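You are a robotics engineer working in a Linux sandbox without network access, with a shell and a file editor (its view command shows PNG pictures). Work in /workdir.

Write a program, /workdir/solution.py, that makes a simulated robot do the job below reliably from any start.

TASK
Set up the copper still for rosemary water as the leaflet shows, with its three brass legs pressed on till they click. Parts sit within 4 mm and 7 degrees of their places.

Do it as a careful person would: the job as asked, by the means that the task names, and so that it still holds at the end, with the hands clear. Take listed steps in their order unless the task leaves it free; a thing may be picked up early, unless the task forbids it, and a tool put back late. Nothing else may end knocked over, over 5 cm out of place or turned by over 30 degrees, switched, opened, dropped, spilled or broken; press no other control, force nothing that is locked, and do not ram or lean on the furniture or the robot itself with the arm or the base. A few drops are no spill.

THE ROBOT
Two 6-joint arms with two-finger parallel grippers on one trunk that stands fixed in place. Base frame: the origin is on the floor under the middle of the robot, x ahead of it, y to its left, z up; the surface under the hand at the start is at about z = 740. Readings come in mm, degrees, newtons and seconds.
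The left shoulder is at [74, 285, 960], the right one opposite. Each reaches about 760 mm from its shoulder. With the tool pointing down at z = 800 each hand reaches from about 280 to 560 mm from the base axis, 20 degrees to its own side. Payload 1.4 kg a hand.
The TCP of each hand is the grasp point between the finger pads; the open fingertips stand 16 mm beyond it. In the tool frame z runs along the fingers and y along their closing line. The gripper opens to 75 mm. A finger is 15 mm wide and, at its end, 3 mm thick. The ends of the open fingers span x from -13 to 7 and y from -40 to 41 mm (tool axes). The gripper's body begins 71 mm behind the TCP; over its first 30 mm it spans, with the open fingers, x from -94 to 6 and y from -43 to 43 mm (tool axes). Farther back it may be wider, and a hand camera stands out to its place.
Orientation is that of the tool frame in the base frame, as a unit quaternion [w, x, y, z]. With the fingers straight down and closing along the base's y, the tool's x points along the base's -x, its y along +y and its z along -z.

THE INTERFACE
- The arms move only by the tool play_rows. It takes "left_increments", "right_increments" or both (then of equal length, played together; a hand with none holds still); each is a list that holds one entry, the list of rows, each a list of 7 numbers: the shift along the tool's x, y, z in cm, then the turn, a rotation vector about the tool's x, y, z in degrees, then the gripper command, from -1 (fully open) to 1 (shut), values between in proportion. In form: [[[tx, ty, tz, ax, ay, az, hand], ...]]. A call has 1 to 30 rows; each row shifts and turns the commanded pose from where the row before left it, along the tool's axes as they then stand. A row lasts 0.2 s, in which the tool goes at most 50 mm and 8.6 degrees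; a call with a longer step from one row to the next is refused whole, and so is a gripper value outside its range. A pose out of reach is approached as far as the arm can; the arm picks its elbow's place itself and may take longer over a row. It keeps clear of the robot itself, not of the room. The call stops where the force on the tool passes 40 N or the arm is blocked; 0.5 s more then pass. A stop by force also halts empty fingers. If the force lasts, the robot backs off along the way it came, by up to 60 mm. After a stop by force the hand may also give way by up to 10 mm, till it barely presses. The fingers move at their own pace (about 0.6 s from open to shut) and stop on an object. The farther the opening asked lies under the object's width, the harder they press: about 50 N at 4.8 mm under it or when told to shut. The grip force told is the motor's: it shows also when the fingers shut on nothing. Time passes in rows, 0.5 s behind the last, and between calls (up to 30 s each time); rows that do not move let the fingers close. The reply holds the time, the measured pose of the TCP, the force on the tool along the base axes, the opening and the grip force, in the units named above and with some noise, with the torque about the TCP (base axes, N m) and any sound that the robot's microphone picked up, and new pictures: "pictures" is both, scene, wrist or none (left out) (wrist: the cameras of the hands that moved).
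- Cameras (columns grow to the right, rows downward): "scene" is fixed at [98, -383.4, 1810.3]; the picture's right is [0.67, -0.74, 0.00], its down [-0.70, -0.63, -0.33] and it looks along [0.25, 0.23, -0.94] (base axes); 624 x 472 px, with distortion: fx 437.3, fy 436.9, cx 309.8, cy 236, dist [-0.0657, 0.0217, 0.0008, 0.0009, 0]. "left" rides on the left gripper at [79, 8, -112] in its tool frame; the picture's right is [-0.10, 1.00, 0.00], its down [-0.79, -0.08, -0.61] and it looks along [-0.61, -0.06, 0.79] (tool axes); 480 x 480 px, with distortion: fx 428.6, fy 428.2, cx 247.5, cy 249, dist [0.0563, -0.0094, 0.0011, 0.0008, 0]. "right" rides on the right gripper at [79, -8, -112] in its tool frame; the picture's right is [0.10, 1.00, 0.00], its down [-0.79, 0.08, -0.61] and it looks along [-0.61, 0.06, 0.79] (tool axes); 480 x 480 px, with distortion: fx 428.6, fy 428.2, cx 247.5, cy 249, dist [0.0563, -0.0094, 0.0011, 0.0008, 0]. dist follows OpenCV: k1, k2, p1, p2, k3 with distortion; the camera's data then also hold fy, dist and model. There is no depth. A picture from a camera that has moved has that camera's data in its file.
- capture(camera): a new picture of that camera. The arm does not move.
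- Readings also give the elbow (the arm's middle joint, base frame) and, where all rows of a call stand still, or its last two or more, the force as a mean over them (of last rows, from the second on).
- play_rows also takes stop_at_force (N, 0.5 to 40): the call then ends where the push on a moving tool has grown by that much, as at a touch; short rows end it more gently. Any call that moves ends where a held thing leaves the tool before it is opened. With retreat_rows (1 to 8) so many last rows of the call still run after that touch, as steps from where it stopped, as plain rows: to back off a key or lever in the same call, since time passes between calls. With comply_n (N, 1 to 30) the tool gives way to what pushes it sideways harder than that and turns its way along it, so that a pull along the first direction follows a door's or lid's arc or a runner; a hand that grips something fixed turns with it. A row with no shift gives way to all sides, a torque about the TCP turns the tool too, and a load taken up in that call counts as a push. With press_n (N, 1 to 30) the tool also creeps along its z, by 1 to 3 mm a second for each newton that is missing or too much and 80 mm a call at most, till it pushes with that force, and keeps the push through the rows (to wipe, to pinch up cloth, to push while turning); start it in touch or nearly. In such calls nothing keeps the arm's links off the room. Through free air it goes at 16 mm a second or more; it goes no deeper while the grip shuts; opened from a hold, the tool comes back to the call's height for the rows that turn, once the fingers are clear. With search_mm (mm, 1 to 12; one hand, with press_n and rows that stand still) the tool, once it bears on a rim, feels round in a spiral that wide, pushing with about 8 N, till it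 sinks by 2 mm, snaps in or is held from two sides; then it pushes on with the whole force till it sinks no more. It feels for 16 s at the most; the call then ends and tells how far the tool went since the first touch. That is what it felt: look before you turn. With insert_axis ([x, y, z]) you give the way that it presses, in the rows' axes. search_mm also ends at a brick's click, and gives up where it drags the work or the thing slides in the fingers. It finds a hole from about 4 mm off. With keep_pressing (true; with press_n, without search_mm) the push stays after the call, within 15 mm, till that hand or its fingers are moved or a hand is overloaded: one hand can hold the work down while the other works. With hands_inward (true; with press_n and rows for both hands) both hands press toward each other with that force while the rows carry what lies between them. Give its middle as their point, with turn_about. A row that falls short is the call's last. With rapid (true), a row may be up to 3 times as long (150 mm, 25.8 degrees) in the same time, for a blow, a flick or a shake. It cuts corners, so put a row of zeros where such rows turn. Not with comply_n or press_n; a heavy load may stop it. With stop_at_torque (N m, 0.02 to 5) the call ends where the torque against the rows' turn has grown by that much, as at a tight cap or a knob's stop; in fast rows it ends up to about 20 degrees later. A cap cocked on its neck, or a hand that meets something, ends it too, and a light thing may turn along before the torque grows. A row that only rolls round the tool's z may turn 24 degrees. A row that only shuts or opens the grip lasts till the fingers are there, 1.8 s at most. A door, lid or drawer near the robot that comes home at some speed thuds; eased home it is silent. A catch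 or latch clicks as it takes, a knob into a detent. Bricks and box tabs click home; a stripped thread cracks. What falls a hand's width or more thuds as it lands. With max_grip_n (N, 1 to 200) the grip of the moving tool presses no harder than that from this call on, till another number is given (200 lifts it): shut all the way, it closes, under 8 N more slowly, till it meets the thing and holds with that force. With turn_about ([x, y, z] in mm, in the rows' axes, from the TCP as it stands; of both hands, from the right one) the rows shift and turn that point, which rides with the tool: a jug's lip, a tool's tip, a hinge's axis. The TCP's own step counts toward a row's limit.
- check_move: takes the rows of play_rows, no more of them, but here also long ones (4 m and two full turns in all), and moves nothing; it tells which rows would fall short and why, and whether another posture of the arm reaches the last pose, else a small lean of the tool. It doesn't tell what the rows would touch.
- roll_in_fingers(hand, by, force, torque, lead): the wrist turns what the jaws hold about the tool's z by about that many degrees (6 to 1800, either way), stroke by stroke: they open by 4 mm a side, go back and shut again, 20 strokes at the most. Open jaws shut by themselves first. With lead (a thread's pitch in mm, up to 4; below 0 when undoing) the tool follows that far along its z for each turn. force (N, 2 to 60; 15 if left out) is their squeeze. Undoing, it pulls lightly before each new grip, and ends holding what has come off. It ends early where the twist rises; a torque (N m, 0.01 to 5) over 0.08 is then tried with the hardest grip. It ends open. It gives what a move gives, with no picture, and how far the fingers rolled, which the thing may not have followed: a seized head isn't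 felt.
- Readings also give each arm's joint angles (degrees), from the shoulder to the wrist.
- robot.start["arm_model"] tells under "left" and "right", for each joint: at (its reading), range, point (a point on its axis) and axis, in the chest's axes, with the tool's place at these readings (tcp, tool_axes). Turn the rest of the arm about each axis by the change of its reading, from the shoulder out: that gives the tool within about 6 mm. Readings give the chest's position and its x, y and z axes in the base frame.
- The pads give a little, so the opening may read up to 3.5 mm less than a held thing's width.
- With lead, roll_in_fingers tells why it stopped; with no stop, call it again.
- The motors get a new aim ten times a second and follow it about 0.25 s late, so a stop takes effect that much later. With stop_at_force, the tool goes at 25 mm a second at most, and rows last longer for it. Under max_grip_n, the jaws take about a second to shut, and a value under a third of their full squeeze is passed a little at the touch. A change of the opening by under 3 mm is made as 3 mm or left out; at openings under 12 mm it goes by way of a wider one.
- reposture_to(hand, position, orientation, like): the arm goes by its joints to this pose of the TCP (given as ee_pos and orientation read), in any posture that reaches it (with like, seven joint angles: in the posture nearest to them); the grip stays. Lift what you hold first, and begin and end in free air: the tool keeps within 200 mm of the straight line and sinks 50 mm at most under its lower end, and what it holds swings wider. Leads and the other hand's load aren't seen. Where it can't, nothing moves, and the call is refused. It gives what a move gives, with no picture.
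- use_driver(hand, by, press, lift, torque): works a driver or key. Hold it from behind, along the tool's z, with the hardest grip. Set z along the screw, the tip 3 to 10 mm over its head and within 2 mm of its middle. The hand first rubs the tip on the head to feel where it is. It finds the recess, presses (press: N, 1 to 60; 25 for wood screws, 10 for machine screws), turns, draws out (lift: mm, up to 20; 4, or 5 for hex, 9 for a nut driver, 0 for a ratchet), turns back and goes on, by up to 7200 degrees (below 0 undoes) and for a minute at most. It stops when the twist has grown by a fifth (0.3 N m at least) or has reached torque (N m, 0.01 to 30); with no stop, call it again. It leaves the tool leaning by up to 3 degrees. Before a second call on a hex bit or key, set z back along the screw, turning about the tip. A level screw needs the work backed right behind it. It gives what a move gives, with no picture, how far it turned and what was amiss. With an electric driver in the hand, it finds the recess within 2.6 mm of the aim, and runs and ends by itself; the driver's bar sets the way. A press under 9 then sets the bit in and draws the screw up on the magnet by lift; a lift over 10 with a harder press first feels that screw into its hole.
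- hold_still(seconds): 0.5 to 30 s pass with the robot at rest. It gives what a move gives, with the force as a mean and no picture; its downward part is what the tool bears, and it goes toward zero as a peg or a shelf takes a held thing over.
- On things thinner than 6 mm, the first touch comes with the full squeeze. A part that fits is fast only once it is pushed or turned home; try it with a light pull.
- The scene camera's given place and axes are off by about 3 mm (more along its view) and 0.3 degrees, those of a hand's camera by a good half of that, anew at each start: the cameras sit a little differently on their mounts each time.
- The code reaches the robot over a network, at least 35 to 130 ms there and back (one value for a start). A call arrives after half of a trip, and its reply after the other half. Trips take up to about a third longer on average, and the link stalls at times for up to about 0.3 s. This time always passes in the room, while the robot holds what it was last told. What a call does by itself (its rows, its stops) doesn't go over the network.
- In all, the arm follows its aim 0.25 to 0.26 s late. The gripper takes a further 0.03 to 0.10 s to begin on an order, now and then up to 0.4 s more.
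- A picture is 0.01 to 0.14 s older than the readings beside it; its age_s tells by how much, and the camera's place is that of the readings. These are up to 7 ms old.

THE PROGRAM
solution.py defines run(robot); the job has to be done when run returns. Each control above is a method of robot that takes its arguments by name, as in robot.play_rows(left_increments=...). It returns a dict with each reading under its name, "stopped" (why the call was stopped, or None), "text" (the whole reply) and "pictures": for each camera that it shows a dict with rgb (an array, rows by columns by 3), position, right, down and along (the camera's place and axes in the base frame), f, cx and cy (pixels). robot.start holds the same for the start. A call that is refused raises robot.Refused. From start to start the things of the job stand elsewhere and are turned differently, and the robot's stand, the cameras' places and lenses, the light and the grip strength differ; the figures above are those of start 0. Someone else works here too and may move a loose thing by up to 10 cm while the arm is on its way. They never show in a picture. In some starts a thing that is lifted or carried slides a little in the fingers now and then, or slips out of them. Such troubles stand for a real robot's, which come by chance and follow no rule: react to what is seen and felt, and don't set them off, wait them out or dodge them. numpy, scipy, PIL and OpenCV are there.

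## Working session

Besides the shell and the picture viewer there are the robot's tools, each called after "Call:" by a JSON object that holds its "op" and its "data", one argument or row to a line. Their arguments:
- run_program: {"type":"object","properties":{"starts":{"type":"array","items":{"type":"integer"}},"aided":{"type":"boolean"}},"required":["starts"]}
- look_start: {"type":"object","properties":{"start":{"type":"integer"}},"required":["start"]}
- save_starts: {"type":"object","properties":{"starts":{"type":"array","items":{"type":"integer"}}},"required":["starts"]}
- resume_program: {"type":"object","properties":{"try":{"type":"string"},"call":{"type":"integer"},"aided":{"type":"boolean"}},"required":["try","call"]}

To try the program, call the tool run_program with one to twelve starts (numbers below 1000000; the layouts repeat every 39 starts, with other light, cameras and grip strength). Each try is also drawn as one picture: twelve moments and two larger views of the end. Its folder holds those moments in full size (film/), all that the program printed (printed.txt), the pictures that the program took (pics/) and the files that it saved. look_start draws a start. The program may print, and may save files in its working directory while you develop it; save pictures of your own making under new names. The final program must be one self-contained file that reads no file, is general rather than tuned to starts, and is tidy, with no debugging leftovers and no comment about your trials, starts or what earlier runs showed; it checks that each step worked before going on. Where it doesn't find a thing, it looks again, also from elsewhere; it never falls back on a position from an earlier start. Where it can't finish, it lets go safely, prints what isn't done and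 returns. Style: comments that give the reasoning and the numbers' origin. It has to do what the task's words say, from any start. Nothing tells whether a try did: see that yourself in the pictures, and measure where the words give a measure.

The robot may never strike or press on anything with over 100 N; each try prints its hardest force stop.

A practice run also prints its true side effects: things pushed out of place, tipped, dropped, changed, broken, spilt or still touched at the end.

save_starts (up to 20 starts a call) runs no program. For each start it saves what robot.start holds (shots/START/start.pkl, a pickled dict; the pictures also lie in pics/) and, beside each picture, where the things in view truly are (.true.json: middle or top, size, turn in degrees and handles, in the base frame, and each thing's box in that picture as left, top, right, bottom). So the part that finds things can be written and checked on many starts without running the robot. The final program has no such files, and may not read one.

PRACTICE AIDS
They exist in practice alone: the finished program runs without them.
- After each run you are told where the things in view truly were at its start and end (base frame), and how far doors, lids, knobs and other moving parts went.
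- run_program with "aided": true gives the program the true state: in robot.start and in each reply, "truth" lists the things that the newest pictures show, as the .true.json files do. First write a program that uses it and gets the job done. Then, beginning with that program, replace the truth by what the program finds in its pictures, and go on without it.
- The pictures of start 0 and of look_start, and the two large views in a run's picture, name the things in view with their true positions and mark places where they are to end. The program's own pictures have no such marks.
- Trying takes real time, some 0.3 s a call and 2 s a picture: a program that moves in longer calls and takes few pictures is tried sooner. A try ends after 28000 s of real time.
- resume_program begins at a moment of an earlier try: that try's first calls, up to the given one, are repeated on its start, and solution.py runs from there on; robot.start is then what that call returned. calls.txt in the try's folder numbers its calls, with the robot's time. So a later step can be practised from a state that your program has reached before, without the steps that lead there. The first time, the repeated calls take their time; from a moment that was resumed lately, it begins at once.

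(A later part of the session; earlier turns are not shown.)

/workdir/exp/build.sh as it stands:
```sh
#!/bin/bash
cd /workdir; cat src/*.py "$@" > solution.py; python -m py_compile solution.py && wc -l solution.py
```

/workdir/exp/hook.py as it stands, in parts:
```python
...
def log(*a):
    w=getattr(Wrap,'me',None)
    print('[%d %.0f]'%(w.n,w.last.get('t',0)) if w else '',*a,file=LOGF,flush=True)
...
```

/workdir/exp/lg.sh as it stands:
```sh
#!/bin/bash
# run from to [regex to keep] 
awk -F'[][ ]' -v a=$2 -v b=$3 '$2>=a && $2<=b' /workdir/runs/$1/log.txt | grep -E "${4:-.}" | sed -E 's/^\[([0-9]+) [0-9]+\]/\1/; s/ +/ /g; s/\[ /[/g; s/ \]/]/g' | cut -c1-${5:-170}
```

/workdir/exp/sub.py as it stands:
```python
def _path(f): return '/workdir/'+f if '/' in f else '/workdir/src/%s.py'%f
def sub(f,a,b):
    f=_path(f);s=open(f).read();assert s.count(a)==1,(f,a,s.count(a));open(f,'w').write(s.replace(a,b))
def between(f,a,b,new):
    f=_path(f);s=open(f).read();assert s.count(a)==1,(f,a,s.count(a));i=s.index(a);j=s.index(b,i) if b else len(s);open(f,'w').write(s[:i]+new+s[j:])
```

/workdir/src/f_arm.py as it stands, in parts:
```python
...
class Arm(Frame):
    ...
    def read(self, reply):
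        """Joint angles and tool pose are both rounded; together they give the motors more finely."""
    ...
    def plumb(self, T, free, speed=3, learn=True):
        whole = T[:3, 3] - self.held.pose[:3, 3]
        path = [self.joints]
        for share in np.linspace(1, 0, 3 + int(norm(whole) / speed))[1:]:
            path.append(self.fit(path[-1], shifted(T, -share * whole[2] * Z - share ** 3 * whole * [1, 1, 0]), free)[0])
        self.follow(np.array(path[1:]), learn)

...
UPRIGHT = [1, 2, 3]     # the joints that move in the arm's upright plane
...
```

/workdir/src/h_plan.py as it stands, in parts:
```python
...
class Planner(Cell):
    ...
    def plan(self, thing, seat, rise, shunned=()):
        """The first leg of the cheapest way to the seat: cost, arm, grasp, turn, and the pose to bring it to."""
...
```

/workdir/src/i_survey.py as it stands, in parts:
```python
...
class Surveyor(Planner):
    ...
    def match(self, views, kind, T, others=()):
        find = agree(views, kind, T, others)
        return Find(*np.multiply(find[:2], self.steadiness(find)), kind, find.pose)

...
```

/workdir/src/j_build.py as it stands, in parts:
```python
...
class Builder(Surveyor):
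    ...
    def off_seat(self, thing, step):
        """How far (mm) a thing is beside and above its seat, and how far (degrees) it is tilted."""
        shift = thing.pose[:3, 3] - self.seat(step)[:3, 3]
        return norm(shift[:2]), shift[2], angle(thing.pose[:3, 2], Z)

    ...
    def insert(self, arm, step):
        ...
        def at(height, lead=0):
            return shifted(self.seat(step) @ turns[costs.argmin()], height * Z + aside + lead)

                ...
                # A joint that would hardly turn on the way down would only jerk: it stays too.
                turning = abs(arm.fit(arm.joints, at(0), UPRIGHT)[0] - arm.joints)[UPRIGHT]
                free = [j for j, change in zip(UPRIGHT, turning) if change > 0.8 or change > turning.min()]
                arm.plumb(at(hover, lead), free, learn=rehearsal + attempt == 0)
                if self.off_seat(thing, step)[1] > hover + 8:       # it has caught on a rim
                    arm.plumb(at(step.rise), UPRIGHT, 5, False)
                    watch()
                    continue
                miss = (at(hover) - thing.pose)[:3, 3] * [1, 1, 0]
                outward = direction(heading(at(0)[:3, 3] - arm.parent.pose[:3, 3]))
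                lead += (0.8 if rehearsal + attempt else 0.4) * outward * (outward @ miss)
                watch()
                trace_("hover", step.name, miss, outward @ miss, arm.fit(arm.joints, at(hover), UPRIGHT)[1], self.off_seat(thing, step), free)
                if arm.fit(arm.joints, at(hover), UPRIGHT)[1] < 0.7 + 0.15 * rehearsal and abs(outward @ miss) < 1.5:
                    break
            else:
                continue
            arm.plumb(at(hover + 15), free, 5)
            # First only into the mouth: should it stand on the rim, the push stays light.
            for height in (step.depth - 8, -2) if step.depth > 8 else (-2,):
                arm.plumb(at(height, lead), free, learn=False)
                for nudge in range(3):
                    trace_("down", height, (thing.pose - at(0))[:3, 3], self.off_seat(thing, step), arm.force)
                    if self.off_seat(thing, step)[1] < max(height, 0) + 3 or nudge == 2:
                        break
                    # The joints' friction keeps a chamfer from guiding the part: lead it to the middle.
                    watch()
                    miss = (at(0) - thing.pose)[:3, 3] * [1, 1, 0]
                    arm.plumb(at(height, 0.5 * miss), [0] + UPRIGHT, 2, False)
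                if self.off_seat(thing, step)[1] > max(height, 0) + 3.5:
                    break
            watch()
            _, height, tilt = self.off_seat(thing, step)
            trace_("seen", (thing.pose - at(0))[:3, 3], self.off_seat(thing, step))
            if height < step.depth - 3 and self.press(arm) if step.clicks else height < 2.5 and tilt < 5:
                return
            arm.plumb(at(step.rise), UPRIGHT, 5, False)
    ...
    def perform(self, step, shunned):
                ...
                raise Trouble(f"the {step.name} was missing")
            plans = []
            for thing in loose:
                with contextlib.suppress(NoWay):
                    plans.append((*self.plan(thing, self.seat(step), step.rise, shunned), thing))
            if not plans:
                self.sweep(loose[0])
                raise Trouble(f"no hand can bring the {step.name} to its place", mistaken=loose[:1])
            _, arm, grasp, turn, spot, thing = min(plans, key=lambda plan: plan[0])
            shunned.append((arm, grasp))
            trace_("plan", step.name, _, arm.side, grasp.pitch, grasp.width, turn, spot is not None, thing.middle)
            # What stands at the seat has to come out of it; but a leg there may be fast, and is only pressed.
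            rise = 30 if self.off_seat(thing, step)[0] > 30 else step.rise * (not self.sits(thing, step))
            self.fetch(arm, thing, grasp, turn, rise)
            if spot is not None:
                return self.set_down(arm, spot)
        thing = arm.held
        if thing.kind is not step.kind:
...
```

```bash
cd /workdir; exp/build.sh exp/hook.py; for s in 18 19 20 21 24; do echo $s $(grep -a -c hover runs/029_start$s/log.txt) $(grep -a finds runs/029_start$s/log.txt | wc -l) $(grep -a "released" runs/029_start$s/log.txt | sed 's/.*\[ *\([-0-9.]*\) .*/\1/' | sort -n | tail -3); done; exp/lg.sh 029_start20 440 520 'plan|TROUB|finds|released|see . herb' 200 | head -20
```

```text
2405 solution.py
18 25 2 1.58 1.68 1.71
19 29 2 0.94 1.3 1.47
20 28 1 1.03 1.06 1.76
21 31 1 1.12 1.17 2.14
24 34 2 1.38 1.43 2.02
442 see l herb basket q 0.55 e 0.65 n 305 chi 0 [0.5 0.2 -0.1 0.3 -0.3 0.]
447 see l herb basket q 0.57 e 0.69 n 303 chi 0 [-0.1 -0.1 -0. -0. 0.2 0.1]
451 see r herb basket q 0.71 e 0.76 n 235 chi 2 [-0.1 0.3 0.5 -0.5 0.3 0.]
455 see r herb basket q 0.73 e 0.77 n 239 chi 1 [0.7 0.6 0.4 0.1 -0.2 -0.]
458 see l herb basket q 0.52 e 0.68 n 302 chi 4 [-0.2 -0.7 -0.8 0.2 -0.5 -0.2]
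459 see r herb basket q 0.69 e 0.78 n 188 chi 6 [-0.6 0.3 0.2 -0.2 0.2 0.]
465 see l herb basket q 0.58 e 0.71 n 304 chi 0 [0. -0.1 -0.2 0.2 0.2 0.]
466 see r herb basket q 0.73 e 0.78 n 236 chi 2 [-0.1 0.2 0.2 -0.3 0.1 0.]
469 see l herb basket q 0.59 e 0.70 n 304 chi 0 [0.2 -0. -0.2 0.3 -0.1 -0.]
470 see r herb basket q 0.75 e 0.80 n 236 chi 3 [-0.1 0.1 0.3 -0.3 0.1 -0.]
474 see l herb basket q 0.62 e 0.68 n 32 chi 0 [-0.1 0.2 -0.1 0.1 0. 0.]
475 see r herb basket q 0.68 e 0.79 n 26 chi 1 [-0. 0. -0.4 0.2 0.2 0.]
478 see l herb basket q 0.62 e 0.70 n 75 chi 3 [0.4 -0.5 1. 1.3 2. -0.]
478 released herb basket [0.39 -3.33 3.45]
478 TROUBLE the herb basket is not where it was
483 see l herb basket q 0.64 e 0.73 n 67 chi 6 [-0.4 0.5 2. -0.5 -1. -0.]
483 plan upper seal 4.94 left 20 8 1 False [577.69 354.58 748.89]
```

Call:
{"op": "run_program", "data": {
  "starts": [56,26,28,29,130,133],
  "aided": false
}}

```text
start 56: the program ran to its end; ended at 2302 s after 1230 calls; force stops 0; side effects: none; picture: runs/030_start56/film.png
truly, at the start (base frame, mm): still plinth middle [393.0, 60.0, 764.0], turned -90.0 degrees; copper boiler middle [453.0, 282.0, 783.0], turned -90.0 degrees; red seal middle [332.0, 311.0, 753.0], turned -48.0 degrees; copper column middle [592.0, 375.0, 765.0], turned -94.0 degrees; herb basket middle [246.0, 292.0, 780.0], turned -90.0 degrees; red seal middle [195.0, 408.0, 753.0], turned -2.0 degrees; copper dome middle [303.0, 487.0, 771.0], turned 45.0 degrees; cooler cradle middle [450.0, -172.0, 756.0], turned -90.0 degrees; copper cooler middle [476.0, -333.0, 778.0], turned 86.0 degrees; arched pipe middle [253.0, 60.0, 785.0], turned -90.0 degrees; dial thermometer middle [355.0, -344.0, 755.0], turned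 -81.0 degrees; brass leg middle [333.0, -130.0, 798.0], turned -90.0 degrees; brass leg middle [333.0, -176.0, 798.0], turned -90.0 degrees; brass leg middle [333.0, -222.0, 798.0], turned -90.0 degrees; still kit board middle [358.0, 60.0, 754.0], turned -90.0 degrees; still leaflet middle [636.0, 65.0, 873.0], turned -88.0 degrees
truly, at the end (base frame, mm): still plinth middle [393.0, 60.0, 764.0], turned -90.0 degrees; copper boiler middle [394.0, 128.0, 803.0], turned -122.0 degrees; red seal middle [394.0, 127.0, 835.0], turned -80.0 degrees; copper column middle [394.0, 127.0, 860.0], turned -131.0 degrees; red seal middle [394.0, 127.0, 888.0], turned 49.0 degrees; copper dome middle [394.0, 127.0, 913.0], turned -27.0 degrees; blue bottle middle [393.0, -6.0, 795.0], turned 126.0 degrees; drip cone middle [393.0, -6.0, 827.0], turned 33.0 degrees; cooler cradle middle [392.0, -13.0, 869.0], turned -90.0 degrees; copper cooler middle [393.0, -6.0, 895.0], turned 131.0 degrees; copper coil middle [394.0, -6.0, 898.0], turned 172.0 degrees; arched pipe middle [394.0, 60.0, 967.0], turned -91.0 degrees; dial thermometer middle [394.0, 61.0, 1002.0], turned 9.0 degrees; brass leg middle [393.0, -52.0, 819.0], turned -77.0 degrees; brass leg middle [353.0, 17.0, 819.0], turned -74.0 degrees; brass leg middle [433.0, 17.0, 819.0], turned -59.0 degrees
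lower seal: the lower seal does not go in
  at 495
undone: []

start 26: the program ran to its end; ended at 2263 s after 1119 calls; force stops 0; side effects: none; picture: runs/030_start26/film.png
truly, at the start (base frame, mm): still plinth middle [443.0, -40.0, 764.0], turned -90.0 degrees; copper boiler middle [503.0, 182.0, 783.0], turned -90.0 degrees; red seal middle [388.0, 185.0, 753.0], turned -90.0 degrees; copper column middle [428.0, 393.0, 771.0], turned -48.0 degrees; herb basket middle [268.0, 209.0, 780.0], turned -153.0 degrees; red seal middle [440.0, 295.0, 753.0], turned -20.0 degrees; copper dome middle [324.0, 387.0, 771.0], turned -171.0 degrees; blue bottle middle [326.0, -245.0, 775.0], turned -89.0 degrees; drip cone middle [271.0, -367.0, 764.0], turned 145.0 degrees; cooler cradle middle [476.0, -259.0, 756.0], turned 82.0 degrees; copper cooler middle [537.0, -378.0, 778.0], turned 44.0 degrees; copper coil middle [442.0, -380.0, 795.0], turned -117.0 degrees; arched pipe middle [303.0, -40.0, 785.0], turned -90.0 degrees; dial thermometer middle [350.0, -376.0, 763.0], turned -130.0 degrees; brass leg middle [383.0, -230.0, 798.0], turned -90.0 degrees; brass leg middle [383.0, -276.0, 798.0], turned -90.0 degrees
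truly, at the end (base frame, mm): still plinth middle [443.0, -40.0, 764.0], turned -90.0 degrees; copper boiler middle [442.0, 29.0, 803.0], turned -112.0 degrees; red seal middle [442.0, 28.0, 835.0], turned -103.0 degrees; copper column middle [443.0, 28.0, 860.0], turned -91.0 degrees; red seal middle [443.0, 28.0, 888.0], turned -36.0 degrees; copper dome middle [443.0, 28.0, 913.0], turned 144.0 degrees; blue bottle middle [443.0, -105.0, 795.0], turned -78.0 degrees; cooler cradle middle [437.0, -102.0, 869.0], turned 150.0 degrees; copper cooler middle [444.0, -106.0, 895.0], turned 76.0 degrees; copper coil middle [444.0, -105.0, 898.0], turned -77.0 degrees; arched pipe middle [444.0, -39.0, 967.0], turned -90.0 degrees; dial thermometer middle [443.0, -38.0, 1002.0], turned -82.0 degrees; brass leg middle [443.0, -152.0, 819.0], turned -88.0 degrees; brass leg middle [403.0, -83.0, 819.0], turned -68.0 degrees
boiler: the left arm stopped: stopped in row 8 (left hand): the held thing left the tool; the commanded pose is now the measured one
  at 222
herb basket: the left arm stopped: stopped in row 9 (left hand): the held thing left the tool; the commanded pose is now the measured one
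  at 504
cradle: the right arm stopped: stopped in row 8 (right hand): the held thing left the tool; the commanded pose is now the measured one
  at 847
undone: []

start 28: the program ran to its end; ended at 1997 s after 1058 calls; force stops 0; side effects: none; picture: runs/030_start28/film.png
truly, at the start (base frame, mm): still plinth middle [493.0, -140.0, 764.0], turned -90.0 degrees; copper boiler middle [553.0, 82.0, 783.0], turned -90.0 degrees; red seal middle [420.0, 87.0, 753.0], turned 92.0 degrees; copper column middle [571.0, 287.0, 771.0], turned -130.0 degrees; herb basket middle [341.0, 118.0, 780.0], turned 94.0 degrees; red seal middle [305.0, 193.0, 753.0], turned -75.0 degrees; copper dome middle [470.0, 259.0, 779.0], turned -7.0 degrees; blue bottle middle [317.0, -256.0, 775.0], turned -179.0 degrees; drip cone middle [325.0, -468.0, 764.0], turned -141.0 degrees; cooler cradle middle [520.0, -376.0, 756.0], turned -24.0 degrees; copper cooler middle [558.0, -490.0, 778.0], turned -90.0 degrees; copper coil middle [611.0, -561.0, 787.0], turned 101.0 degrees; arched pipe middle [353.0, -140.0, 785.0], turned -90.0 degrees; dial thermometer middle [443.0, -529.0, 763.0], turned 35.0 degrees; brass leg middle [433.0, -330.0, 798.0], turned -90.0 degrees; brass leg middle [433.0, -376.0, 798.0], turned -90.0 degrees
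truly, at the end (base frame, mm): still plinth middle [493.0, -140.0, 764.0], turned -90.0 degrees; copper boiler middle [494.0, -73.0, 803.0], turned -114.0 degrees; red seal middle [494.0, -73.0, 835.0], turned 76.0 degrees; copper column middle [494.0, -73.0, 860.0], turned -173.0 degrees; red seal middle [495.0, -73.0, 888.0], turned -117.0 degrees; copper dome middle [494.0, -73.0, 913.0], turned -41.0 degrees; blue bottle middle [494.0, -206.0, 795.0], turned -146.0 degrees; drip cone middle [493.0, -206.0, 827.0], turned -95.0 degrees; cooler cradle middle [500.0, -202.0, 869.0], turned 30.0 degrees; copper cooler middle [494.0, -205.0, 895.0], turned -55.0 degrees; copper coil middle [495.0, -205.0, 898.0], turned 147.0 degrees; arched pipe middle [495.0, -139.0, 967.0], turned -90.0 degrees; dial thermometer middle [495.0, -139.0, 1002.0], turned 81.0 degrees; brass leg middle [453.0, -183.0, 819.0], turned -76.0 degrees; brass leg middle [493.0, -252.0, 819.0], turned -71.0 degrees; still kit board middle [458.0, -140.0, 754.0], turned -90.0 degrees
bottle: the bottle is not where it was
  at 228
pipe: the right arm stopped: stopped in row 7 (right hand): the held thing left the tool; the commanded pose is now the measured one
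  at 927
undone: []

start 29: the program ran to its end; ended at 2079 s after 1058 calls; force stops 0; side effects: none; picture: runs/030_start29/film.png
truly, at the start (base frame, mm): still plinth middle [393.0, -90.0, 764.0], turned -90.0 degrees; copper boiler middle [453.0, 132.0, 783.0], turned -90.0 degrees; red seal middle [331.0, 151.0, 753.0], turned -30.0 degrees; copper column middle [497.0, 230.0, 779.0], turned 110.0 degrees; herb basket middle [246.0, 142.0, 780.0], turned -90.0 degrees; red seal middle [487.0, 342.0, 745.0], turned 4.0 degrees; copper dome middle [281.0, 330.0, 775.0], turned 39.0 degrees; blue bottle middle [234.0, -274.0, 775.0], turned -124.0 degrees; drip cone middle [225.0, -373.0, 764.0], turned -124.0 degrees; cooler cradle middle [450.0, -322.0, 756.0], turned -90.0 degrees; copper cooler middle [469.0, -485.0, 778.0], turned -89.0 degrees; copper coil middle [320.0, -472.0, 795.0], turned -74.0 degrees; arched pipe middle [253.0, -90.0, 785.0], turned -90.0 degrees; brass leg middle [333.0, -280.0, 798.0], turned -90.0 degrees; brass leg middle [333.0, -326.0, 798.0], turned -90.0 degrees; brass leg middle [333.0, -372.0, 798.0], turned -90.0 degrees
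truly, at the end (base frame, mm): still plinth middle [393.0, -90.0, 764.0], turned -90.0 degrees; copper dome middle [393.0, -22.0, 913.0], turned -36.0 degrees; blue bottle middle [393.0, -156.0, 795.0], turned -81.0 degrees; cooler cradle middle [393.0, -163.0, 869.0], turned -90.0 degrees; copper cooler middle [393.0, -155.0, 895.0], turned -40.0 degrees; copper coil middle [394.0, -155.0, 898.0], turned -24.0 degrees; arched pipe middle [394.0, -89.0, 967.0], turned -90.0 degrees; dial thermometer middle [394.0, -88.0, 1002.0], turned -25.0 degrees; brass leg middle [433.0, -133.0, 819.0], turned -58.0 degrees; brass leg middle [353.0, -133.0, 819.0], turned -60.0 degrees; still kit board middle [358.0, -90.0, 754.0], turned -90.0 degrees
thermometer: the right arm stopped: stopped in row 12 (right hand): the held thing left the tool; the commanded pose is now the measured one
  at 948
thermometer: the thermometer lies otherwise than it seemed
  at 976
undone: []

start 130: the program ran to its end; ended at 2223 s after 1226 calls; force stops 0; side effects: none; picture: runs/030_start130/film.png
truly, at the start (base frame, mm): still plinth middle [493.0, -40.0, 764.0], turned -90.0 degrees; copper boiler middle [553.0, 182.0, 783.0], turned -90.0 degrees; red seal middle [438.0, 185.0, 753.0], turned -90.0 degrees; copper column middle [617.0, 341.0, 779.0], turned -50.0 degrees; herb basket middle [369.0, 202.0, 780.0], turned -118.0 degrees; red seal middle [409.0, 298.0, 753.0], turned 73.0 degrees; blue bottle middle [305.0, 29.0, 775.0], turned -74.0 degrees; drip cone middle [405.0, -385.0, 764.0], turned -1.0 degrees; cooler cradle middle [531.0, -252.0, 756.0], turned -107.0 degrees; copper cooler middle [498.0, -473.0, 770.0], turned 1.0 degrees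; copper coil middle [394.0, -452.0, 787.0], turned -161.0 degrees; arched pipe middle [353.0, -40.0, 785.0], turned -90.0 degrees; dial thermometer middle [501.0, -348.0, 763.0], turned 132.0 degrees; brass leg middle [433.0, -230.0, 798.0], turned -90.0 degrees; brass leg middle [433.0, -276.0, 798.0], turned -90.0 degrees; brass leg middle [433.0, -322.0, 798.0], turned -90.0 degrees
truly, at the end (base frame, mm): still plinth middle [493.0, -40.0, 764.0], turned -90.0 degrees; copper boiler middle [493.0, 28.0, 803.0], turned -105.0 degrees; red seal middle [493.0, 28.0, 835.0], turned -97.0 degrees; copper column middle [493.0, 28.0, 860.0], turned -82.0 degrees; red seal middle [493.0, 28.0, 888.0], turned 44.0 degrees; copper dome middle [493.0, 29.0, 913.0], turned 113.0 degrees; blue bottle middle [492.0, -106.0, 795.0], turned -100.0 degrees; cooler cradle middle [493.0, -113.0, 869.0], turned -90.0 degrees; copper cooler middle [494.0, -105.0, 895.0], turned 76.0 degrees; copper coil middle [494.0, -105.0, 898.0], turned -104.0 degrees; arched pipe middle [494.0, -38.0, 967.0], turned -89.0 degrees; dial thermometer middle [494.0, -37.0, 1002.0], turned 161.0 degrees; brass leg middle [493.0, -152.0, 819.0], turned -75.0 degrees; brass leg middle [453.0, -83.0, 819.0], turned -61.0 degrees
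column: the column does not go in
  at 543
cooler: the cooler is not where it was
  at 922
undone: []

start 133: the program ran to its end; ended at 2012 s after 1065 calls; force stops 0; side effects: none; picture: runs/030_start133/film.png
truly, at the start (base frame, mm): still plinth middle [496.0, -88.0, 764.0], turned -90.0 degrees; copper boiler middle [556.0, 134.0, 783.0], turned -90.0 degrees; red seal middle [441.0, 169.0, 753.0], turned -118.0 degrees; copper column middle [555.0, 292.0, 779.0], turned 52.0 degrees; herb basket middle [349.0, 144.0, 780.0], turned -90.0 degrees; red seal middle [455.0, 334.0, 750.0], turned 73.0 degrees; copper dome middle [306.0, 240.0, 779.0], turned 77.0 degrees; blue bottle middle [302.0, -155.0, 775.0], turned -21.0 degrees; drip cone middle [308.0, -475.0, 764.0], turned 117.0 degrees; cooler cradle middle [545.0, -354.0, 756.0], turned -93.0 degrees; copper cooler middle [608.0, -465.0, 778.0], turned 174.0 degrees; copper coil middle [328.0, -364.0, 795.0], turned -36.0 degrees; arched pipe middle [356.0, -88.0, 785.0], turned -90.0 degrees; dial thermometer middle [414.0, -416.0, 763.0], turned 109.0 degrees; brass leg middle [437.0, -278.0, 798.0], turned -90.0 degrees; brass leg middle [437.0, -324.0, 798.0], turned -90.0 degrees
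truly, at the end (base frame, mm): still plinth middle [496.0, -88.0, 764.0], turned -90.0 degrees; copper boiler middle [496.0, -21.0, 803.0], turned -98.0 degrees; red seal middle [496.0, -21.0, 888.0], turned -142.0 degrees; copper column middle [496.0, -21.0, 860.0], turned 21.0 degrees; red seal middle [496.0, -21.0, 835.0], turned 37.0 degrees; copper dome middle [496.0, -21.0, 913.0], turned 47.0 degrees; cooler cradle middle [496.0, -161.0, 869.0], turned -90.0 degrees; copper cooler middle [497.0, -154.0, 895.0], turned -154.0 degrees; copper coil middle [498.0, -154.0, 898.0], turned -7.0 degrees; arched pipe middle [497.0, -87.0, 967.0], turned -89.0 degrees; dial thermometer middle [497.0, -87.0, 1002.0], turned 153.0 degrees; brass leg middle [497.0, -200.0, 819.0], turned -79.0 degrees; brass leg middle [457.0, -131.0, 819.0], turned -54.0 degrees
undone: []
```

```bash
cd /workdir; exp/lg.sh 030_start56 300 560 'plan|TROUB|hover|down|seen|released' 130 | head -60; echo; exp/lg.sh 030_start130 380 600 'plan|TROUB|hover|down|seen|released' 130 | head -60
```

```text
310 hover bottle [-0.15 -0.53 -0.] -0.47 1.34 [2.73 13.53 1.08] [1, 2, 3]
317 hover bottle [1.33 1.48 -0.] 1.98 0.11 [2.44 10.55 0.46] [1, 2, 3]
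321 hover bottle [-0.35 -0.31 -0.] -0.47 0.23 [0.5 10.91 0.3] [1, 2, 3]
323 down -2 [-0.44 -0.22 0.02] [0.49 0.02 0.3] [0.5 0. 2.9]
325 seen [-1.09 -0.77 -0.14] [1.33 -0.14 1.]
328 released bottle [1.04 0.06 0.51]
328 plan lower seal 4.88 left 10 8 0 False [334. 312.54 753.47]
367 hover lower seal [0.45 -0.24 -0.] 0.51 0.22 [0.14 12.11 0.51] [1, 2, 3]
369 down -2 [0.45 0.01 3.29] [0.45 3.29 0.45] [0.3 -1. 3.6]
372 down -2 [0.67 -0.38 2.51] [0.77 2.51 0.73] [1.7 -0.9 2.]
374 seen [0.44 -0.54 2.63] [0.7 2.63 1.09]
388 hover lower seal [0.21 -0.3 -0.] 0.32 0.48 [0.37 13.58 1.2] [1, 2, 3]
390 down -2 [0.68 -0.19 3.82] [0.71 3.82 1.2] [-0.4 0. 3.7]
393 down -2 [0.38 -0.46 3.7] [0.6 3.7 1.38] [1.2 -1.4 4.4]
396 down -2 [0.31 -0.51 3.58] [0.6 3.58 1.48] [0.4 -0.9 2.8]
398 seen [0.29 -0.52 3.62] [0.59 3.62 1.49]
408 hover lower seal [-1.56 -0.07 -0.] -1.38 0.61 [1.5 17.13 0.3] [1, 2, 3]
410 down -2 [1.1 0.23 4.56] [0.82 4.56 0.63] [0.5 -0.4 1.4]
413 down -2 [-0.29 -0.69 4.38] [1.24 4.38 0.19] [0.4 0.3 2.2]
416 down -2 [0.76 -0.61 3.55] [1.11 3.55 0.47] [2.3 -2.5 1.6]
418 seen [0.37 -0.35 3.35] [0.76 3.35 0.38]
425 hover lower seal [-0.03 -0.17 -0.] 0.04 0.06 [0.92 16.18 0.52] [1, 2, 3]
427 down -2 [0.24 -0.31 6.29] [1.07 6.29 0.35] [0.5 0.6 3.4]
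430 down -2 [0.11 -0.27 4.7] [0.99 4.7 0.54] [0.9 -0.3 2.5]
433 down -2 [-0.1 0. 4.1] [0.7 4.1 0.57] [0.7 1. 0.5]
435 seen [-0.23 0.02 3.96] [0.68 3.96 0.64]
445 hover lower seal [-1.42 1.03 -0.] -1.72 0.8 [2.36 16.97 0.83] [1, 2, 3]
454 hover lower seal [0.55 1.09 -0.] 0.03 1.19 [0.84 17.07 0.65] [1, 2, 3]
465 hover lower seal [-0.38 0.38 -0.] -0.5 0.27 [0.86 16.53 0.77] [1, 2, 3]
467 down -2 [-0.14 -0.32 4.76] [0.63 4.76 0.82] [0. 0.1 0.8]
470 down -2 [0.62 -0.75 3.97] [1.43 3.97 0.32] [-1.2 -0.3 1.2]
473 down -2 [0.31 -0.51 4.3] [1.08 4.3 0.18] [-0.6 -0.5 1.4]
475 seen [0.28 -0.58 4.19] [1.06 4.19 0.23]
482 hover lower seal [-0.13 0.3 -0.] -0.25 0.42 [1.37 16.27 0.83] [1, 2, 3]
484 down -2 [-0. -0.86 7.46] [1.45 7.46 0.92] [-0.2 0.2 2.6]
487 down -2 [1.43 -1.88 8.01] [3.19 8.01 1.02] [0.8 -0.4 3.3]
490 down -2 [0.81 -0.63 4.86] [1.98 4.86 1.3] [2.6 -1.9 4.9]
492 seen [0. -0.39 5.81] [1.15 5.81 4.14]
495 TROUBLE the lower seal does not go in
515 hover lower seal [-0.83 -0.07 -0.] -0.72 0.16 [0.93 17.46 0.7] [1, 2, 3]
517 down -2 [0.79 -0.46 4.34] [0.91 4.34 0.47] [0.5 0.8 4.3]
520 down -2 [0.28 -0.98 4.18] [1.02 4.18 0.23] [-0.2 -1.2 4.6]
523 down -2 [0.44 -0.92 4.15] [1.02 4.15 0.35] [-0.6 -1. 4.8]
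525 seen [0.33 -0.88 4.04] [0.94 4.04 0.34]
532 hover lower seal [0.23 0.36 -0.] 0.05 0.59 [0.59 11.25 0.34] [1, 2, 3]
534 down -2 [0.23 -0.75 4.1] [0.79 4.1 0.53] [-0.3 -0.9 2.7]
537 down -2 [0.21 -1.2 2.93] [1.22 2.93 0.37] [-0.5 -0.7 2.6]
539 seen [0.14 -0.93 3.1] [0.95 3.1 0.42]
549 hover lower seal [-0.3 0.38 -0.] -0.43 0.51 [0.18 12.79 0.77] [1, 2, 3]
551 down -2 [0.76 -0.86 4.53] [0.82 4.53 0.77] [-1.3 -0.2 4.1]
554 down -2 [0.73 -1.32 4.24] [1.08 4.24 0.66] [-0.4 -2. 5.4]
557 down -2 [0.81 -1.32 4.1] [1.13 4.1 0.7] [-0.6 -0.8 4.5]
559 seen [0.68 -1.23 4.1] [0.99 4.1 0.72]

381 hover drip cone [-0.52 -0.43 -0.] -0.65 0.17 [0.47 15.78 0.22] [1, 2, 3]
383 down 3 [0.05 -0.11 4.57] [0.12 4.57 0.24] [-0.3 -0.5 0.7]
384 down -2 [0.4 -0.01 0.46] [0.4 0.46 0.28] [0.8 0.1 2.6]
386 seen [0.33 0.42 0.2] [0.53 0.2 0.39]
389 released drip cone [1.18 -0.29 0.32]
389 plan column 4.64 left 30 50 0 False [620.09 336.9 777.8]
425 hover column [0.75 -0.73 0.] 1.02 0.5 [0.49 14.8 0.58] [1, 2, 3]
427 down 4 [2.03 -0.42 10.59] [2.07 10.59 0.71] [0.3 0.3 3.2]
430 down 4 [1.49 -0.64 10.23] [1.63 10.23 0.57] [4. -1.8 4.]
433 down 4 [0.83 -0.22 7.75] [0.86 7.75 0.4] [-0.3 0.7 0.5]
435 seen [0.57 -0.07 7.73] [0.57 7.73 0.42]
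442 hover column [-1.49 0.87 -0.] -1.73 0.19 [1.78 19.64 0.5] [2, 3]
446 hover column [0.48 -0.41 -0.] 0.63 0.23 [0.95 16.14 0.58] [2, 3]
448 down 4 [1.14 -0.42 7.88] [1.21 7.88 0.9] [2.8 -2.6 0.2]
451 down 4 [0.2 -1.47 7.47] [1.49 7.47 0.71] [-4. 3.7 -1.1]
454 down 4 [-0.12 -0.62 9.15] [0.63 9.15 0.64] [0.6 -0.7 0.8]
456 seen [-0.2 -0.33 8.9] [0.39 8.9 0.6]
463 hover column [-0.91 0.29 -0.] -0.92 0.39 [0.64 20.12 0.68] [1, 2, 3]
465 down 4 [0.9 -0.13 11.29] [0.64 11.29 0.93] [0.6 -1.4 -0.2]
468 down 4 [2.58 -1.66 11.39] [2.91 11.39 1.21] [-2.3 1.5 0.6]
471 down 4 [-0.1 0.11 7.65] [0.54 7.65 0.66] [-2.3 1.9 -0.1]
473 seen [-0.41 0.16 7.36] [0.83 7.36 0.58]
480 hover column [-0.16 0.63 -0.] -0.47 0.69 [0.55 19. 0.67] [1, 2, 3]
482 down 4 [-0.08 -1.12 11.09] [0.79 11.09 0.95] [1.6 -1. 0.3]
485 down 4 [0.1 -1.48 11.35] [1. 11.35 0.73] [-1.3 0.3 0.5]
488 down 4 [1.54 -1.95 10.99] [1.78 10.99 1.08] [1. 0. 1.7]
490 seen [1.41 -1.93 11.01] [1.69 11.01 1.02]
497 hover column [0.45 -0.68 -0.] 0.74 0.24 [0.92 16.77 0.63] [1, 2, 3]
499 down 4 [0.86 -1.7 11.61] [2.69 11.61 1.06] [1.1 -0.2 0.9]
502 down 4 [0.42 -1.2 11.34] [2.09 11.34 0.92] [2.1 0. 3.4]
505 down 4 [0.78 -1.93 11.87] [2.89 11.87 0.99] [1.3 0.8 1.5]
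507 seen [0.94 -1.87 11.95] [2.87 11.95 0.98]
519 hover column [1.08 0.88 -0.] 0.44 1.38 [1.1 18.69 0.76] [1, 2, 3]
526 hover column [-1.78 0.51 -0.] -1.77 0.13 [2.45 21.38 0.64] [1, 2, 3]
530 hover column [1.01 -0.54 -0.] 1.14 0.04 [0.3 19.24 0.35] [1, 2, 3]
532 down 4 [0.66 -0.56 12.16] [1.81 12.16 0.81] [2.4 -2.4 0.5]
535 down 4 [1.26 -0.82 11.12] [2.46 11.12 0.67] [-3.1 2.3 -0.4]
538 down 4 [2.36 -2.1 11.41] [4.06 11.41 1.02] [-2.5 1.5 -1.]
540 seen [2.69 -2.08 11.47] [4.32 11.47 1.15]
543 TROUBLE the column does not go in
560 hover column [-0.94 0.2 -0.] -0.9 0.11 [1.48 21.33 0.46] [1, 2, 3]
562 down 4 [-1.11 1.22 4.62] [1.65 4.62 0.21] [2.2 -0.2 0.3]
563 down -2 [-0.26 0.66 0.81] [0.71 0.81 0.22] [2.2 -0.7 0.2]
565 seen [-0.33 0.18 0.52] [0.38 0.52 0.05]
568 released column [0.29 -0.26 0.14]
568 plan herb basket 4.71 left 30 12 23 False [371.2 199.62 779.1]
600 hover herb basket [0.38 -0.81 0.] 0.75 0.53 [0.63 48.04 0.41] [2, 3]
```

```bash
cd /workdir; cat > exp/vert.py <<'EOF'
import re,glob,sys,numpy as np
D={'boiler':7,'bottle':7,'lower seal':8,'drip cone':11,'column':12,'herb basket':47,'upper seal':8,'dome':12,'leg 1':12,'leg 2':12,'leg 3':12,'cradle':9,'cooler':12,'coil':18,'pipe':11,'thermometer':14}
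R=[];att={}
num=lambda s:[float(x) for x in re.findall(r'-?\d+\.?\d*(?:e-?\d+)?',s)]
for f in sorted(sum((glob.glob('/workdir/runs/%s*/log.txt'%p) for p in sys.argv[1:]),[])):
    last=None;k=0;name=None
    for l in open(f):
        m=re.match(r'\[\d+ \d+\] hover ([a-z]+(?: [a-z]+| \d)?) (.*)',l)
        if m: name=m[1];last=num(m[2])[6]-D[name]-3;continue
        m=re.match(r'\[\d+ \d+\] down (.*)',l)
        if m and last is not None:
            v=num(m[1]);R.append((k,last,v[5]-v[0],v[0],D[name]));last=None;k+=1
        if ' released ' in l and name: att.setdefault(name,[]).append(k);k=0
R=np.array(R)
for lab,s in (('first',R[:,0]==0),('later',R[:,0]>0)):
    r=R[s&(R[:,3]>0)];print(lab,s.sum(),'hover err %.1f +- %.1f'%(R[s,1].mean(),R[s,1].std()),'mouth err %.1f +- %.1f corr %.2f'%(r[:,2].mean(),r[:,2].std(),np.corrcoef(r[:,1],r[:,2])[0,1]))
    for lo,hi in((-9,-1),(-1,1),(1,3),(3,20)):
        q=r[(r[:,1]>=lo)&(r[:,1]<hi)];print('   ',lo,hi,len(q),np.percentile(q[:,2],[10,50,90]).round(1) if len(q) else '')
print({k:'%.2f/%d'%(np.mean(v),max(v)) for k,v in att.items()})
EOF
python exp/vert.py 025 026 028 029 030
```

```text
first 453 hover err 0.9 +- 1.9 mouth err 1.3 +- 2.1 corr 0.23
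    -9 -1 55 [-2.5  0.7  4.5]
    -1 1 137 [-1.   0.8  3.2]
    1 3 113 [-0.4  1.3  4.1]
    3 20 33 [0.1 2.3 4.7]
later 44 hover err 1.4 +- 3.3 mouth err 3.7 +- 2.8 corr 0.25
    -9 -1 6 [0.5 3.7 7.1]
    -1 1 7 [0.3 4.1 5. ]
    1 3 8 [1.  2.2 6.7]
    3 20 5 [2.8 7.1 7.8]
{'boiler': '1.00/1', 'bottle': '1.10/3', 'lower seal': '1.41/10', 'drip cone': '1.07/3', 'column': '1.21/7', 'herb basket': '1.00/1', 'upper seal': '1.07/2', 'dome': '1.07/2', 'leg 1': '1.00/1', 'leg 2': '1.00/1', 'leg 3': '1.04/2', 'cradle': '1.04/2', 'cooler': '1.00/1', 'coil': '1.18/4', 'pipe': '1.36/3', 'thermometer': '1.00/1'}
```

```bash
cd /workdir; cat > /tmp/e.py <<'EOF'
exec(open('/workdir/exp/sub.py').read())
sub('j_build','''                miss = (at(hover) - thing.pose)[:3, 3] * [1, 1, 0]
''','''                miss = (at(hover) - thing.pose)[:3, 3]
''')
sub('j_build','''                lead += (0.8 if rehearsal + attempt else 0.4) * outward * (outward @ miss)
''','''                lead += (0.8 if rehearsal + attempt else 0.4) * (outward * (outward @ miss) + miss * Z)
                lead[2] = np.clip(lead[2], -5, 0)
''')
sub('j_build','''                    arm.plumb(at(height, 0.5 * miss), [0] + UPRIGHT, 2, False)''','''                    arm.plumb(at(height + lead[2] - 1.5 * (nudge + 1), 0.5 * miss), [0] + UPRIGHT, 2, False)''')
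sub('j_build','''            _, arm, grasp, turn, spot, thing = min(plans, key=lambda plan: plan[0])
''','''            _, arm, grasp, turn, spot, thing = min(plans, key=lambda plan: plan[0] + self.off_seat(plan[-1], step)[0] / 100)
''')
EOF
python /tmp/e.py; exp/lg.sh 030_start130 880 990 'plan|TROUB|finds|released|see . cooler' 160 | head -20;  exp/lg.sh 030_start29 940 1060 'plan|TROUB|finds|released|reach|seen' 260 | head -20; grep -a -h "hover pipe" -A8 runs/030_*/log.txt runs/029_*/log.txt | grep -a -E "(hover|down|seen|released)" | cut -c1-110 | head -0
```

```text
917 released cradle [0.47 0.27 0.31]
917 plan cooler 4.47 right 20 60 23 False [494.4 -476.91 769.54]
922 see r cooler q 0.06 e 0.19 n 391 chi 6 [-1.7 1.5 -0.4 0.2 0.3 0.]
922 see r cooler q 0.07 e 0.17 n 359 chi 11 [-9.3 3.2 2.2 18.4 3.3 -0.]
922 TROUBLE the cooler is not where it was
925 see r cooler q 0.10 e 0.20 n 306 chi 4 [0.8 -1.1 -1.6 -0.1 0.6 -0.]
925 see r cooler q 0.11 e 0.24 n 319 chi 17 [-13.9 4.9 9.1 10.3 21.5 -0.]
929 see r cooler q 0.22 e 0.34 n 317 chi 7 [2.8 0.7 -0.8 0.3 -0.2 0.1]
929 see r cooler q 0.64 e 0.65 n 300 chi 72 [31.2 -28.6 3.1 2.6 0.4 -0.]
932 see r cooler q 0.06 e 0.13 n 390 chi 19 [2.8 2.2 14. 10.8 9.7 -0.]
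932 see r cooler q 0.09 e 0.18 n 350 chi 21 [-1.2 -14.4 16. 5.1 21.7 -0.]
952 finds cooler 0.80/669 [528. -517. 771.] 0; cooler 0.70/386 [528. -517. 773.] 178; cooler 0.36/100 [531. -519. 768.] 86; cooler 0.28/87 [531. -520. 766.] 100
952 plan cooler 5.06 right 40 60 21 False [527.92 -516.72 770.78]
955 see r cooler q 0.76 e 0.77 n 343 chi 0 [0.2 0. -0.8 0. 0.1 0.]
959 see r cooler q 0.75 e 0.76 n 398 chi 1 [0.1 -0.2 -0.8 0. 0.1 0.]
962 see r cooler q 0.78 e 0.79 n 394 chi 1 [0.1 -0.2 -0.2 -0. -0. -0.]
965 see r cooler q 0.79 e 0.80 n 294 chi 0 [0.3 0.3 -0. 0.2 -0.3 0.2]
970 see r cooler q 0.83 e 0.83 n 297 chi 1 [0. -0.3 -0.2 0.1 0.3 -0.]
974 see l cooler q 0.86 e 0.88 n 138 chi 2 [0.2 0.2 -1.1 0.1 -0.2 0.]
978 see l cooler q 0.86 e 0.88 n 136 chi 0 [0.3 0.4 -0.5 0.3 -0.2 0.]
943 reach [1.28 -0.76 1.05]
948 TROUBLE the right arm stopped: stopped in row 12 (right hand): the held thing left the tool; the commanded pose is now the measured one
973 finds thermometer 0.54/120 [290. -501. 758.] 165; thermometer 0.45/52 [296. -501. 749.] 57; thermometer 0.43/46 [296. -499. 751.] 67; thermometer 0.40/51 [288. -494. 754.] 17; thermometer 0.35/44 [291. -502. 745.] 29; thermometer 0.35/36 [294. -508. 753.] 
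973 plan thermometer 15.49 right 140 30 10 True [290.48 -500.95 758.06]
976 TROUBLE the thermometer lies otherwise than it seemed
976 plan thermometer 16.35 right -130 30 17 True [290.16 -500.84 758.49]
986 reach [0.49 -1.36 -1.19]
998 plan thermometer 6.19 right 70 30 5 False [358.95 -331.31 760.75]
1010 reach [-0.76 -0.03 -0.06]
1050 seen [0.37 0.22 0.37] [0.43 0.37 0.81]
1053 released thermometer [0.59 0.28 1.17]
```

```bash
cd /workdir; cat src/a_kin.py | sed -n '12,175p'
```

```text
# ----------------------------------------------------------------------------------------------
# Poses are 4x4 matrices (mm) and angles are degrees. A "step" is a shift and a rotation vector
# in a pose's own axes, as in the robot's rows.
# ----------------------------------------------------------------------------------------------
X, Y, Z = np.eye(3)
RAD = np.pi / 180
DOWN = np.diag([-1.0, 1, -1])       # the tool with its fingers down, closing along the base's y


def norm(v):
    return np.sqrt(np.sum(np.square(v), -1))


def unit(v):
    return v / np.maximum(norm(v), 1e-9)[..., None]


def angle(a, b):
    return np.degrees(np.arccos(np.clip(np.sum(unit(a) * unit(b), -1), -1, 1)))


def skew(v):
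    return np.array([[0, -v[2], v[1]], [v[2], 0, -v[0]], [-v[1], v[0], 0]])


def rot(vector):
    return Rotation.from_rotvec(vector, degrees=True).as_matrix()


def about(axis, degrees):
    a, K = np.asarray(degrees, float)[..., None, None] * RAD, skew(axis)
    return np.eye(3) + np.sin(a) * K + (1 - np.cos(a)) * (K @ K)


def swing(a, b):
    """The shortest turn that takes direction a to direction b."""
    axis = np.cross(a, b)
    if norm(axis) < 1e-9:
        axis = np.cross(a, X if abs(unit(a)[0]) < 0.9 else Y)
    return rot(unit(axis) * angle(a, b))


def pose(R=np.eye(3), p=(0, 0, 0)):
    R, p = np.asarray(R, float), np.asarray(p, float)
    T = np.zeros(np.broadcast_shapes(R.shape[:-2], p.shape[:-1]) + (4, 4))
    T[..., :3, :3], T[..., :3, 3], T[..., 3, 3] = R, p, 1
    return T


def inv(T):
    R = np.swapaxes(T[..., :3, :3], -1, -2)
    return pose(R, -(R @ T[..., :3, 3:])[..., 0])


def apply(T, points):
    return np.asarray(points, float) @ np.swapaxes(T[..., :3, :3], -1, -2) + (
        T[:3, 3] if T.ndim == 2 else T[..., None, :3, 3])


def shifted(T, by):
    return pose(T[..., :3, :3], T[..., :3, 3] + by)


def stepped(T, step):
    return T @ pose(rot(step[..., 3:]), step[..., :3])


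def gap(A, B):
    """The step that takes A to B."""
    T = inv(A) @ B
    return np.concatenate([T[..., :3, 3], Rotation.from_matrix(T[..., :3, :3]).as_rotvec(degrees=True)], -1)


def adjoint(T):
    """Turns a small step of T into the same motion as a step of the frame that T is given in."""
    R = T[:3, :3]
    return np.block([[R, skew(T[:3, 3]) @ R * RAD], [np.zeros((3, 3)), R]])


def heading(v):
    return np.degrees(np.arctan2(v[..., 1], v[..., 0]))


def direction(azimuth, elevation=0.0):
    a, e = np.broadcast_arrays(np.multiply(azimuth, RAD), np.multiply(elevation, RAD))
    return np.stack([np.cos(a) * np.cos(e), np.sin(a) * np.cos(e), np.sin(e)], -1)


def grid(*axes):
    """All combinations of the values, one flat array for each axis."""
    return [a.ravel() for a in np.meshgrid(*axes, indexing="ij")]


# ----------------------------------------------------------------------------------------------
# The arm, from its shoulder. These figures are robot.start["arm_model"] turned to the readings
# HOME. The two arms are alike but for the sense of joints 1, 5 and 6; the code counts as the
# right arm does, and leaves out the idle third entry of the readings.
# ----------------------------------------------------------------------------------------------
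HOME = np.array([0.0, 0, 90, 90, 90, 0])
POINTS = np.array([[0.0, 0, 0], [20, 0, 0], [20, 0, 264], [265, 0, 324], [265, 0, 250], [265, 0, 250]])
AXES = np.array([Z, Y, Y, Y, -X, -Z])
TCP_HOME = pose(DOWN, [221, 0, 83.7])
SHOULDER = {"left": pose(p=[60, 300, 960]), "right": pose(p=[60, -300, 960])}
LOW = np.array([-140.0, -88, 2, -88, 2, -118])
HIGH = np.array([140.0, 118, 175, 88, 178, 118])


def forward(q):
    """The tool's pose at joint angles q, and each joint's point and axis."""
    T, points, axes = pose(p=np.zeros(q.shape[:-1] + (3,))), [], []
    for j in range(6):
        points.append(T[..., :3, :3] @ POINTS[j] + T[..., :3, 3])
        axes.append(T[..., :3, :3] @ AXES[j])
        R = about(AXES[j], q[..., j] - HOME[j])
        T = T @ pose(R, POINTS[j] - R @ POINTS[j])
    return T @ TCP_HOME, np.stack(points, -2), np.stack(axes, -2)


def twists(q):
    """Column j is the step of the shoulder's frame that moves the tool as a degree of joint j does."""
    _, points, axes = forward(q)
    return np.c_[np.cross(points, axes) * RAD, axes].T


def inverse(T):
    """Joint angles (elbow up) for tool poses T; nan where out of reach.

    Joints 2 to 4 are parallel and the axes of 5 and 6 meet, so that point lies in the upright
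    plane through the shoulder, which gives joint 1; the rest is a triangle in that plane."""
    R = T[..., :3, :3]
    wrist = T[..., :3, 3] + R @ (DOWN @ (POINTS[5] - TCP_HOME[:3, 3]))
    q1 = np.arctan2(wrist[..., 1], wrist[..., 0])
    out = direction(q1 / RAD)
    lateral = np.einsum("...i,...ij->...j", np.cross(Z, out), R)
    q5 = np.arccos(np.clip(lateral[..., 2], -1, 1))
    q6 = np.arctan2(lateral[..., 0], lateral[..., 1])
    pitch = np.arctan2(-np.sum(R[..., 2] * out, -1), -R[..., 2, 2])
    drop, upper, fore = POINTS[3, 2] - POINTS[4, 2], POINTS[2, 2], POINTS[3] - POINTS[2]
    r = np.sum(wrist * out, -1) + drop * np.sin(pitch) - POINTS[1, 0]
    z = wrist[..., 2] + drop * np.cos(pitch)
    cosine = (r * r + z * z - upper ** 2 - fore @ fore) / (2 * upper * norm(fore))
    bend = np.arccos(np.where(abs(cosine) <= 1, cosine, np.nan))
    q2 = np.arctan2(r, z) - np.arctan2(norm(fore) * np.sin(bend), upper + norm(fore) * np.cos(bend))
    q3 = bend + np.arctan2(fore[2], fore[0])
    q = np.degrees(np.stack([q1, q2, q3, pitch + np.pi - q2 - q3, q5, q6], -1))
    return (q + 180) % 360 - 180


def gravity_torques(q):
    """N m about each joint, for masses (kg) guessed from the links' sizes; only the trend matters."""
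    T, points, axes = forward(q)
    torques = np.zeros(q.shape)
    for mass, at, last in ((1.5, points[..., 1:3, :].mean(-2), 1), (1.0, points[..., 2:4, :].mean(-2), 2),
                           (0.5, points[..., 3, :], 2), (0.4, points[..., 4, :], 3),
                           (0.9, points[..., 4, :] + 70 * T[..., :3, 2], 5)):
        moment = np.cross(at[..., None, :] - points, -Z) * mass * 9.81e-3
        torques += np.sum(moment * axes, -1) * (np.arange(6) <= last)
    return torques
```

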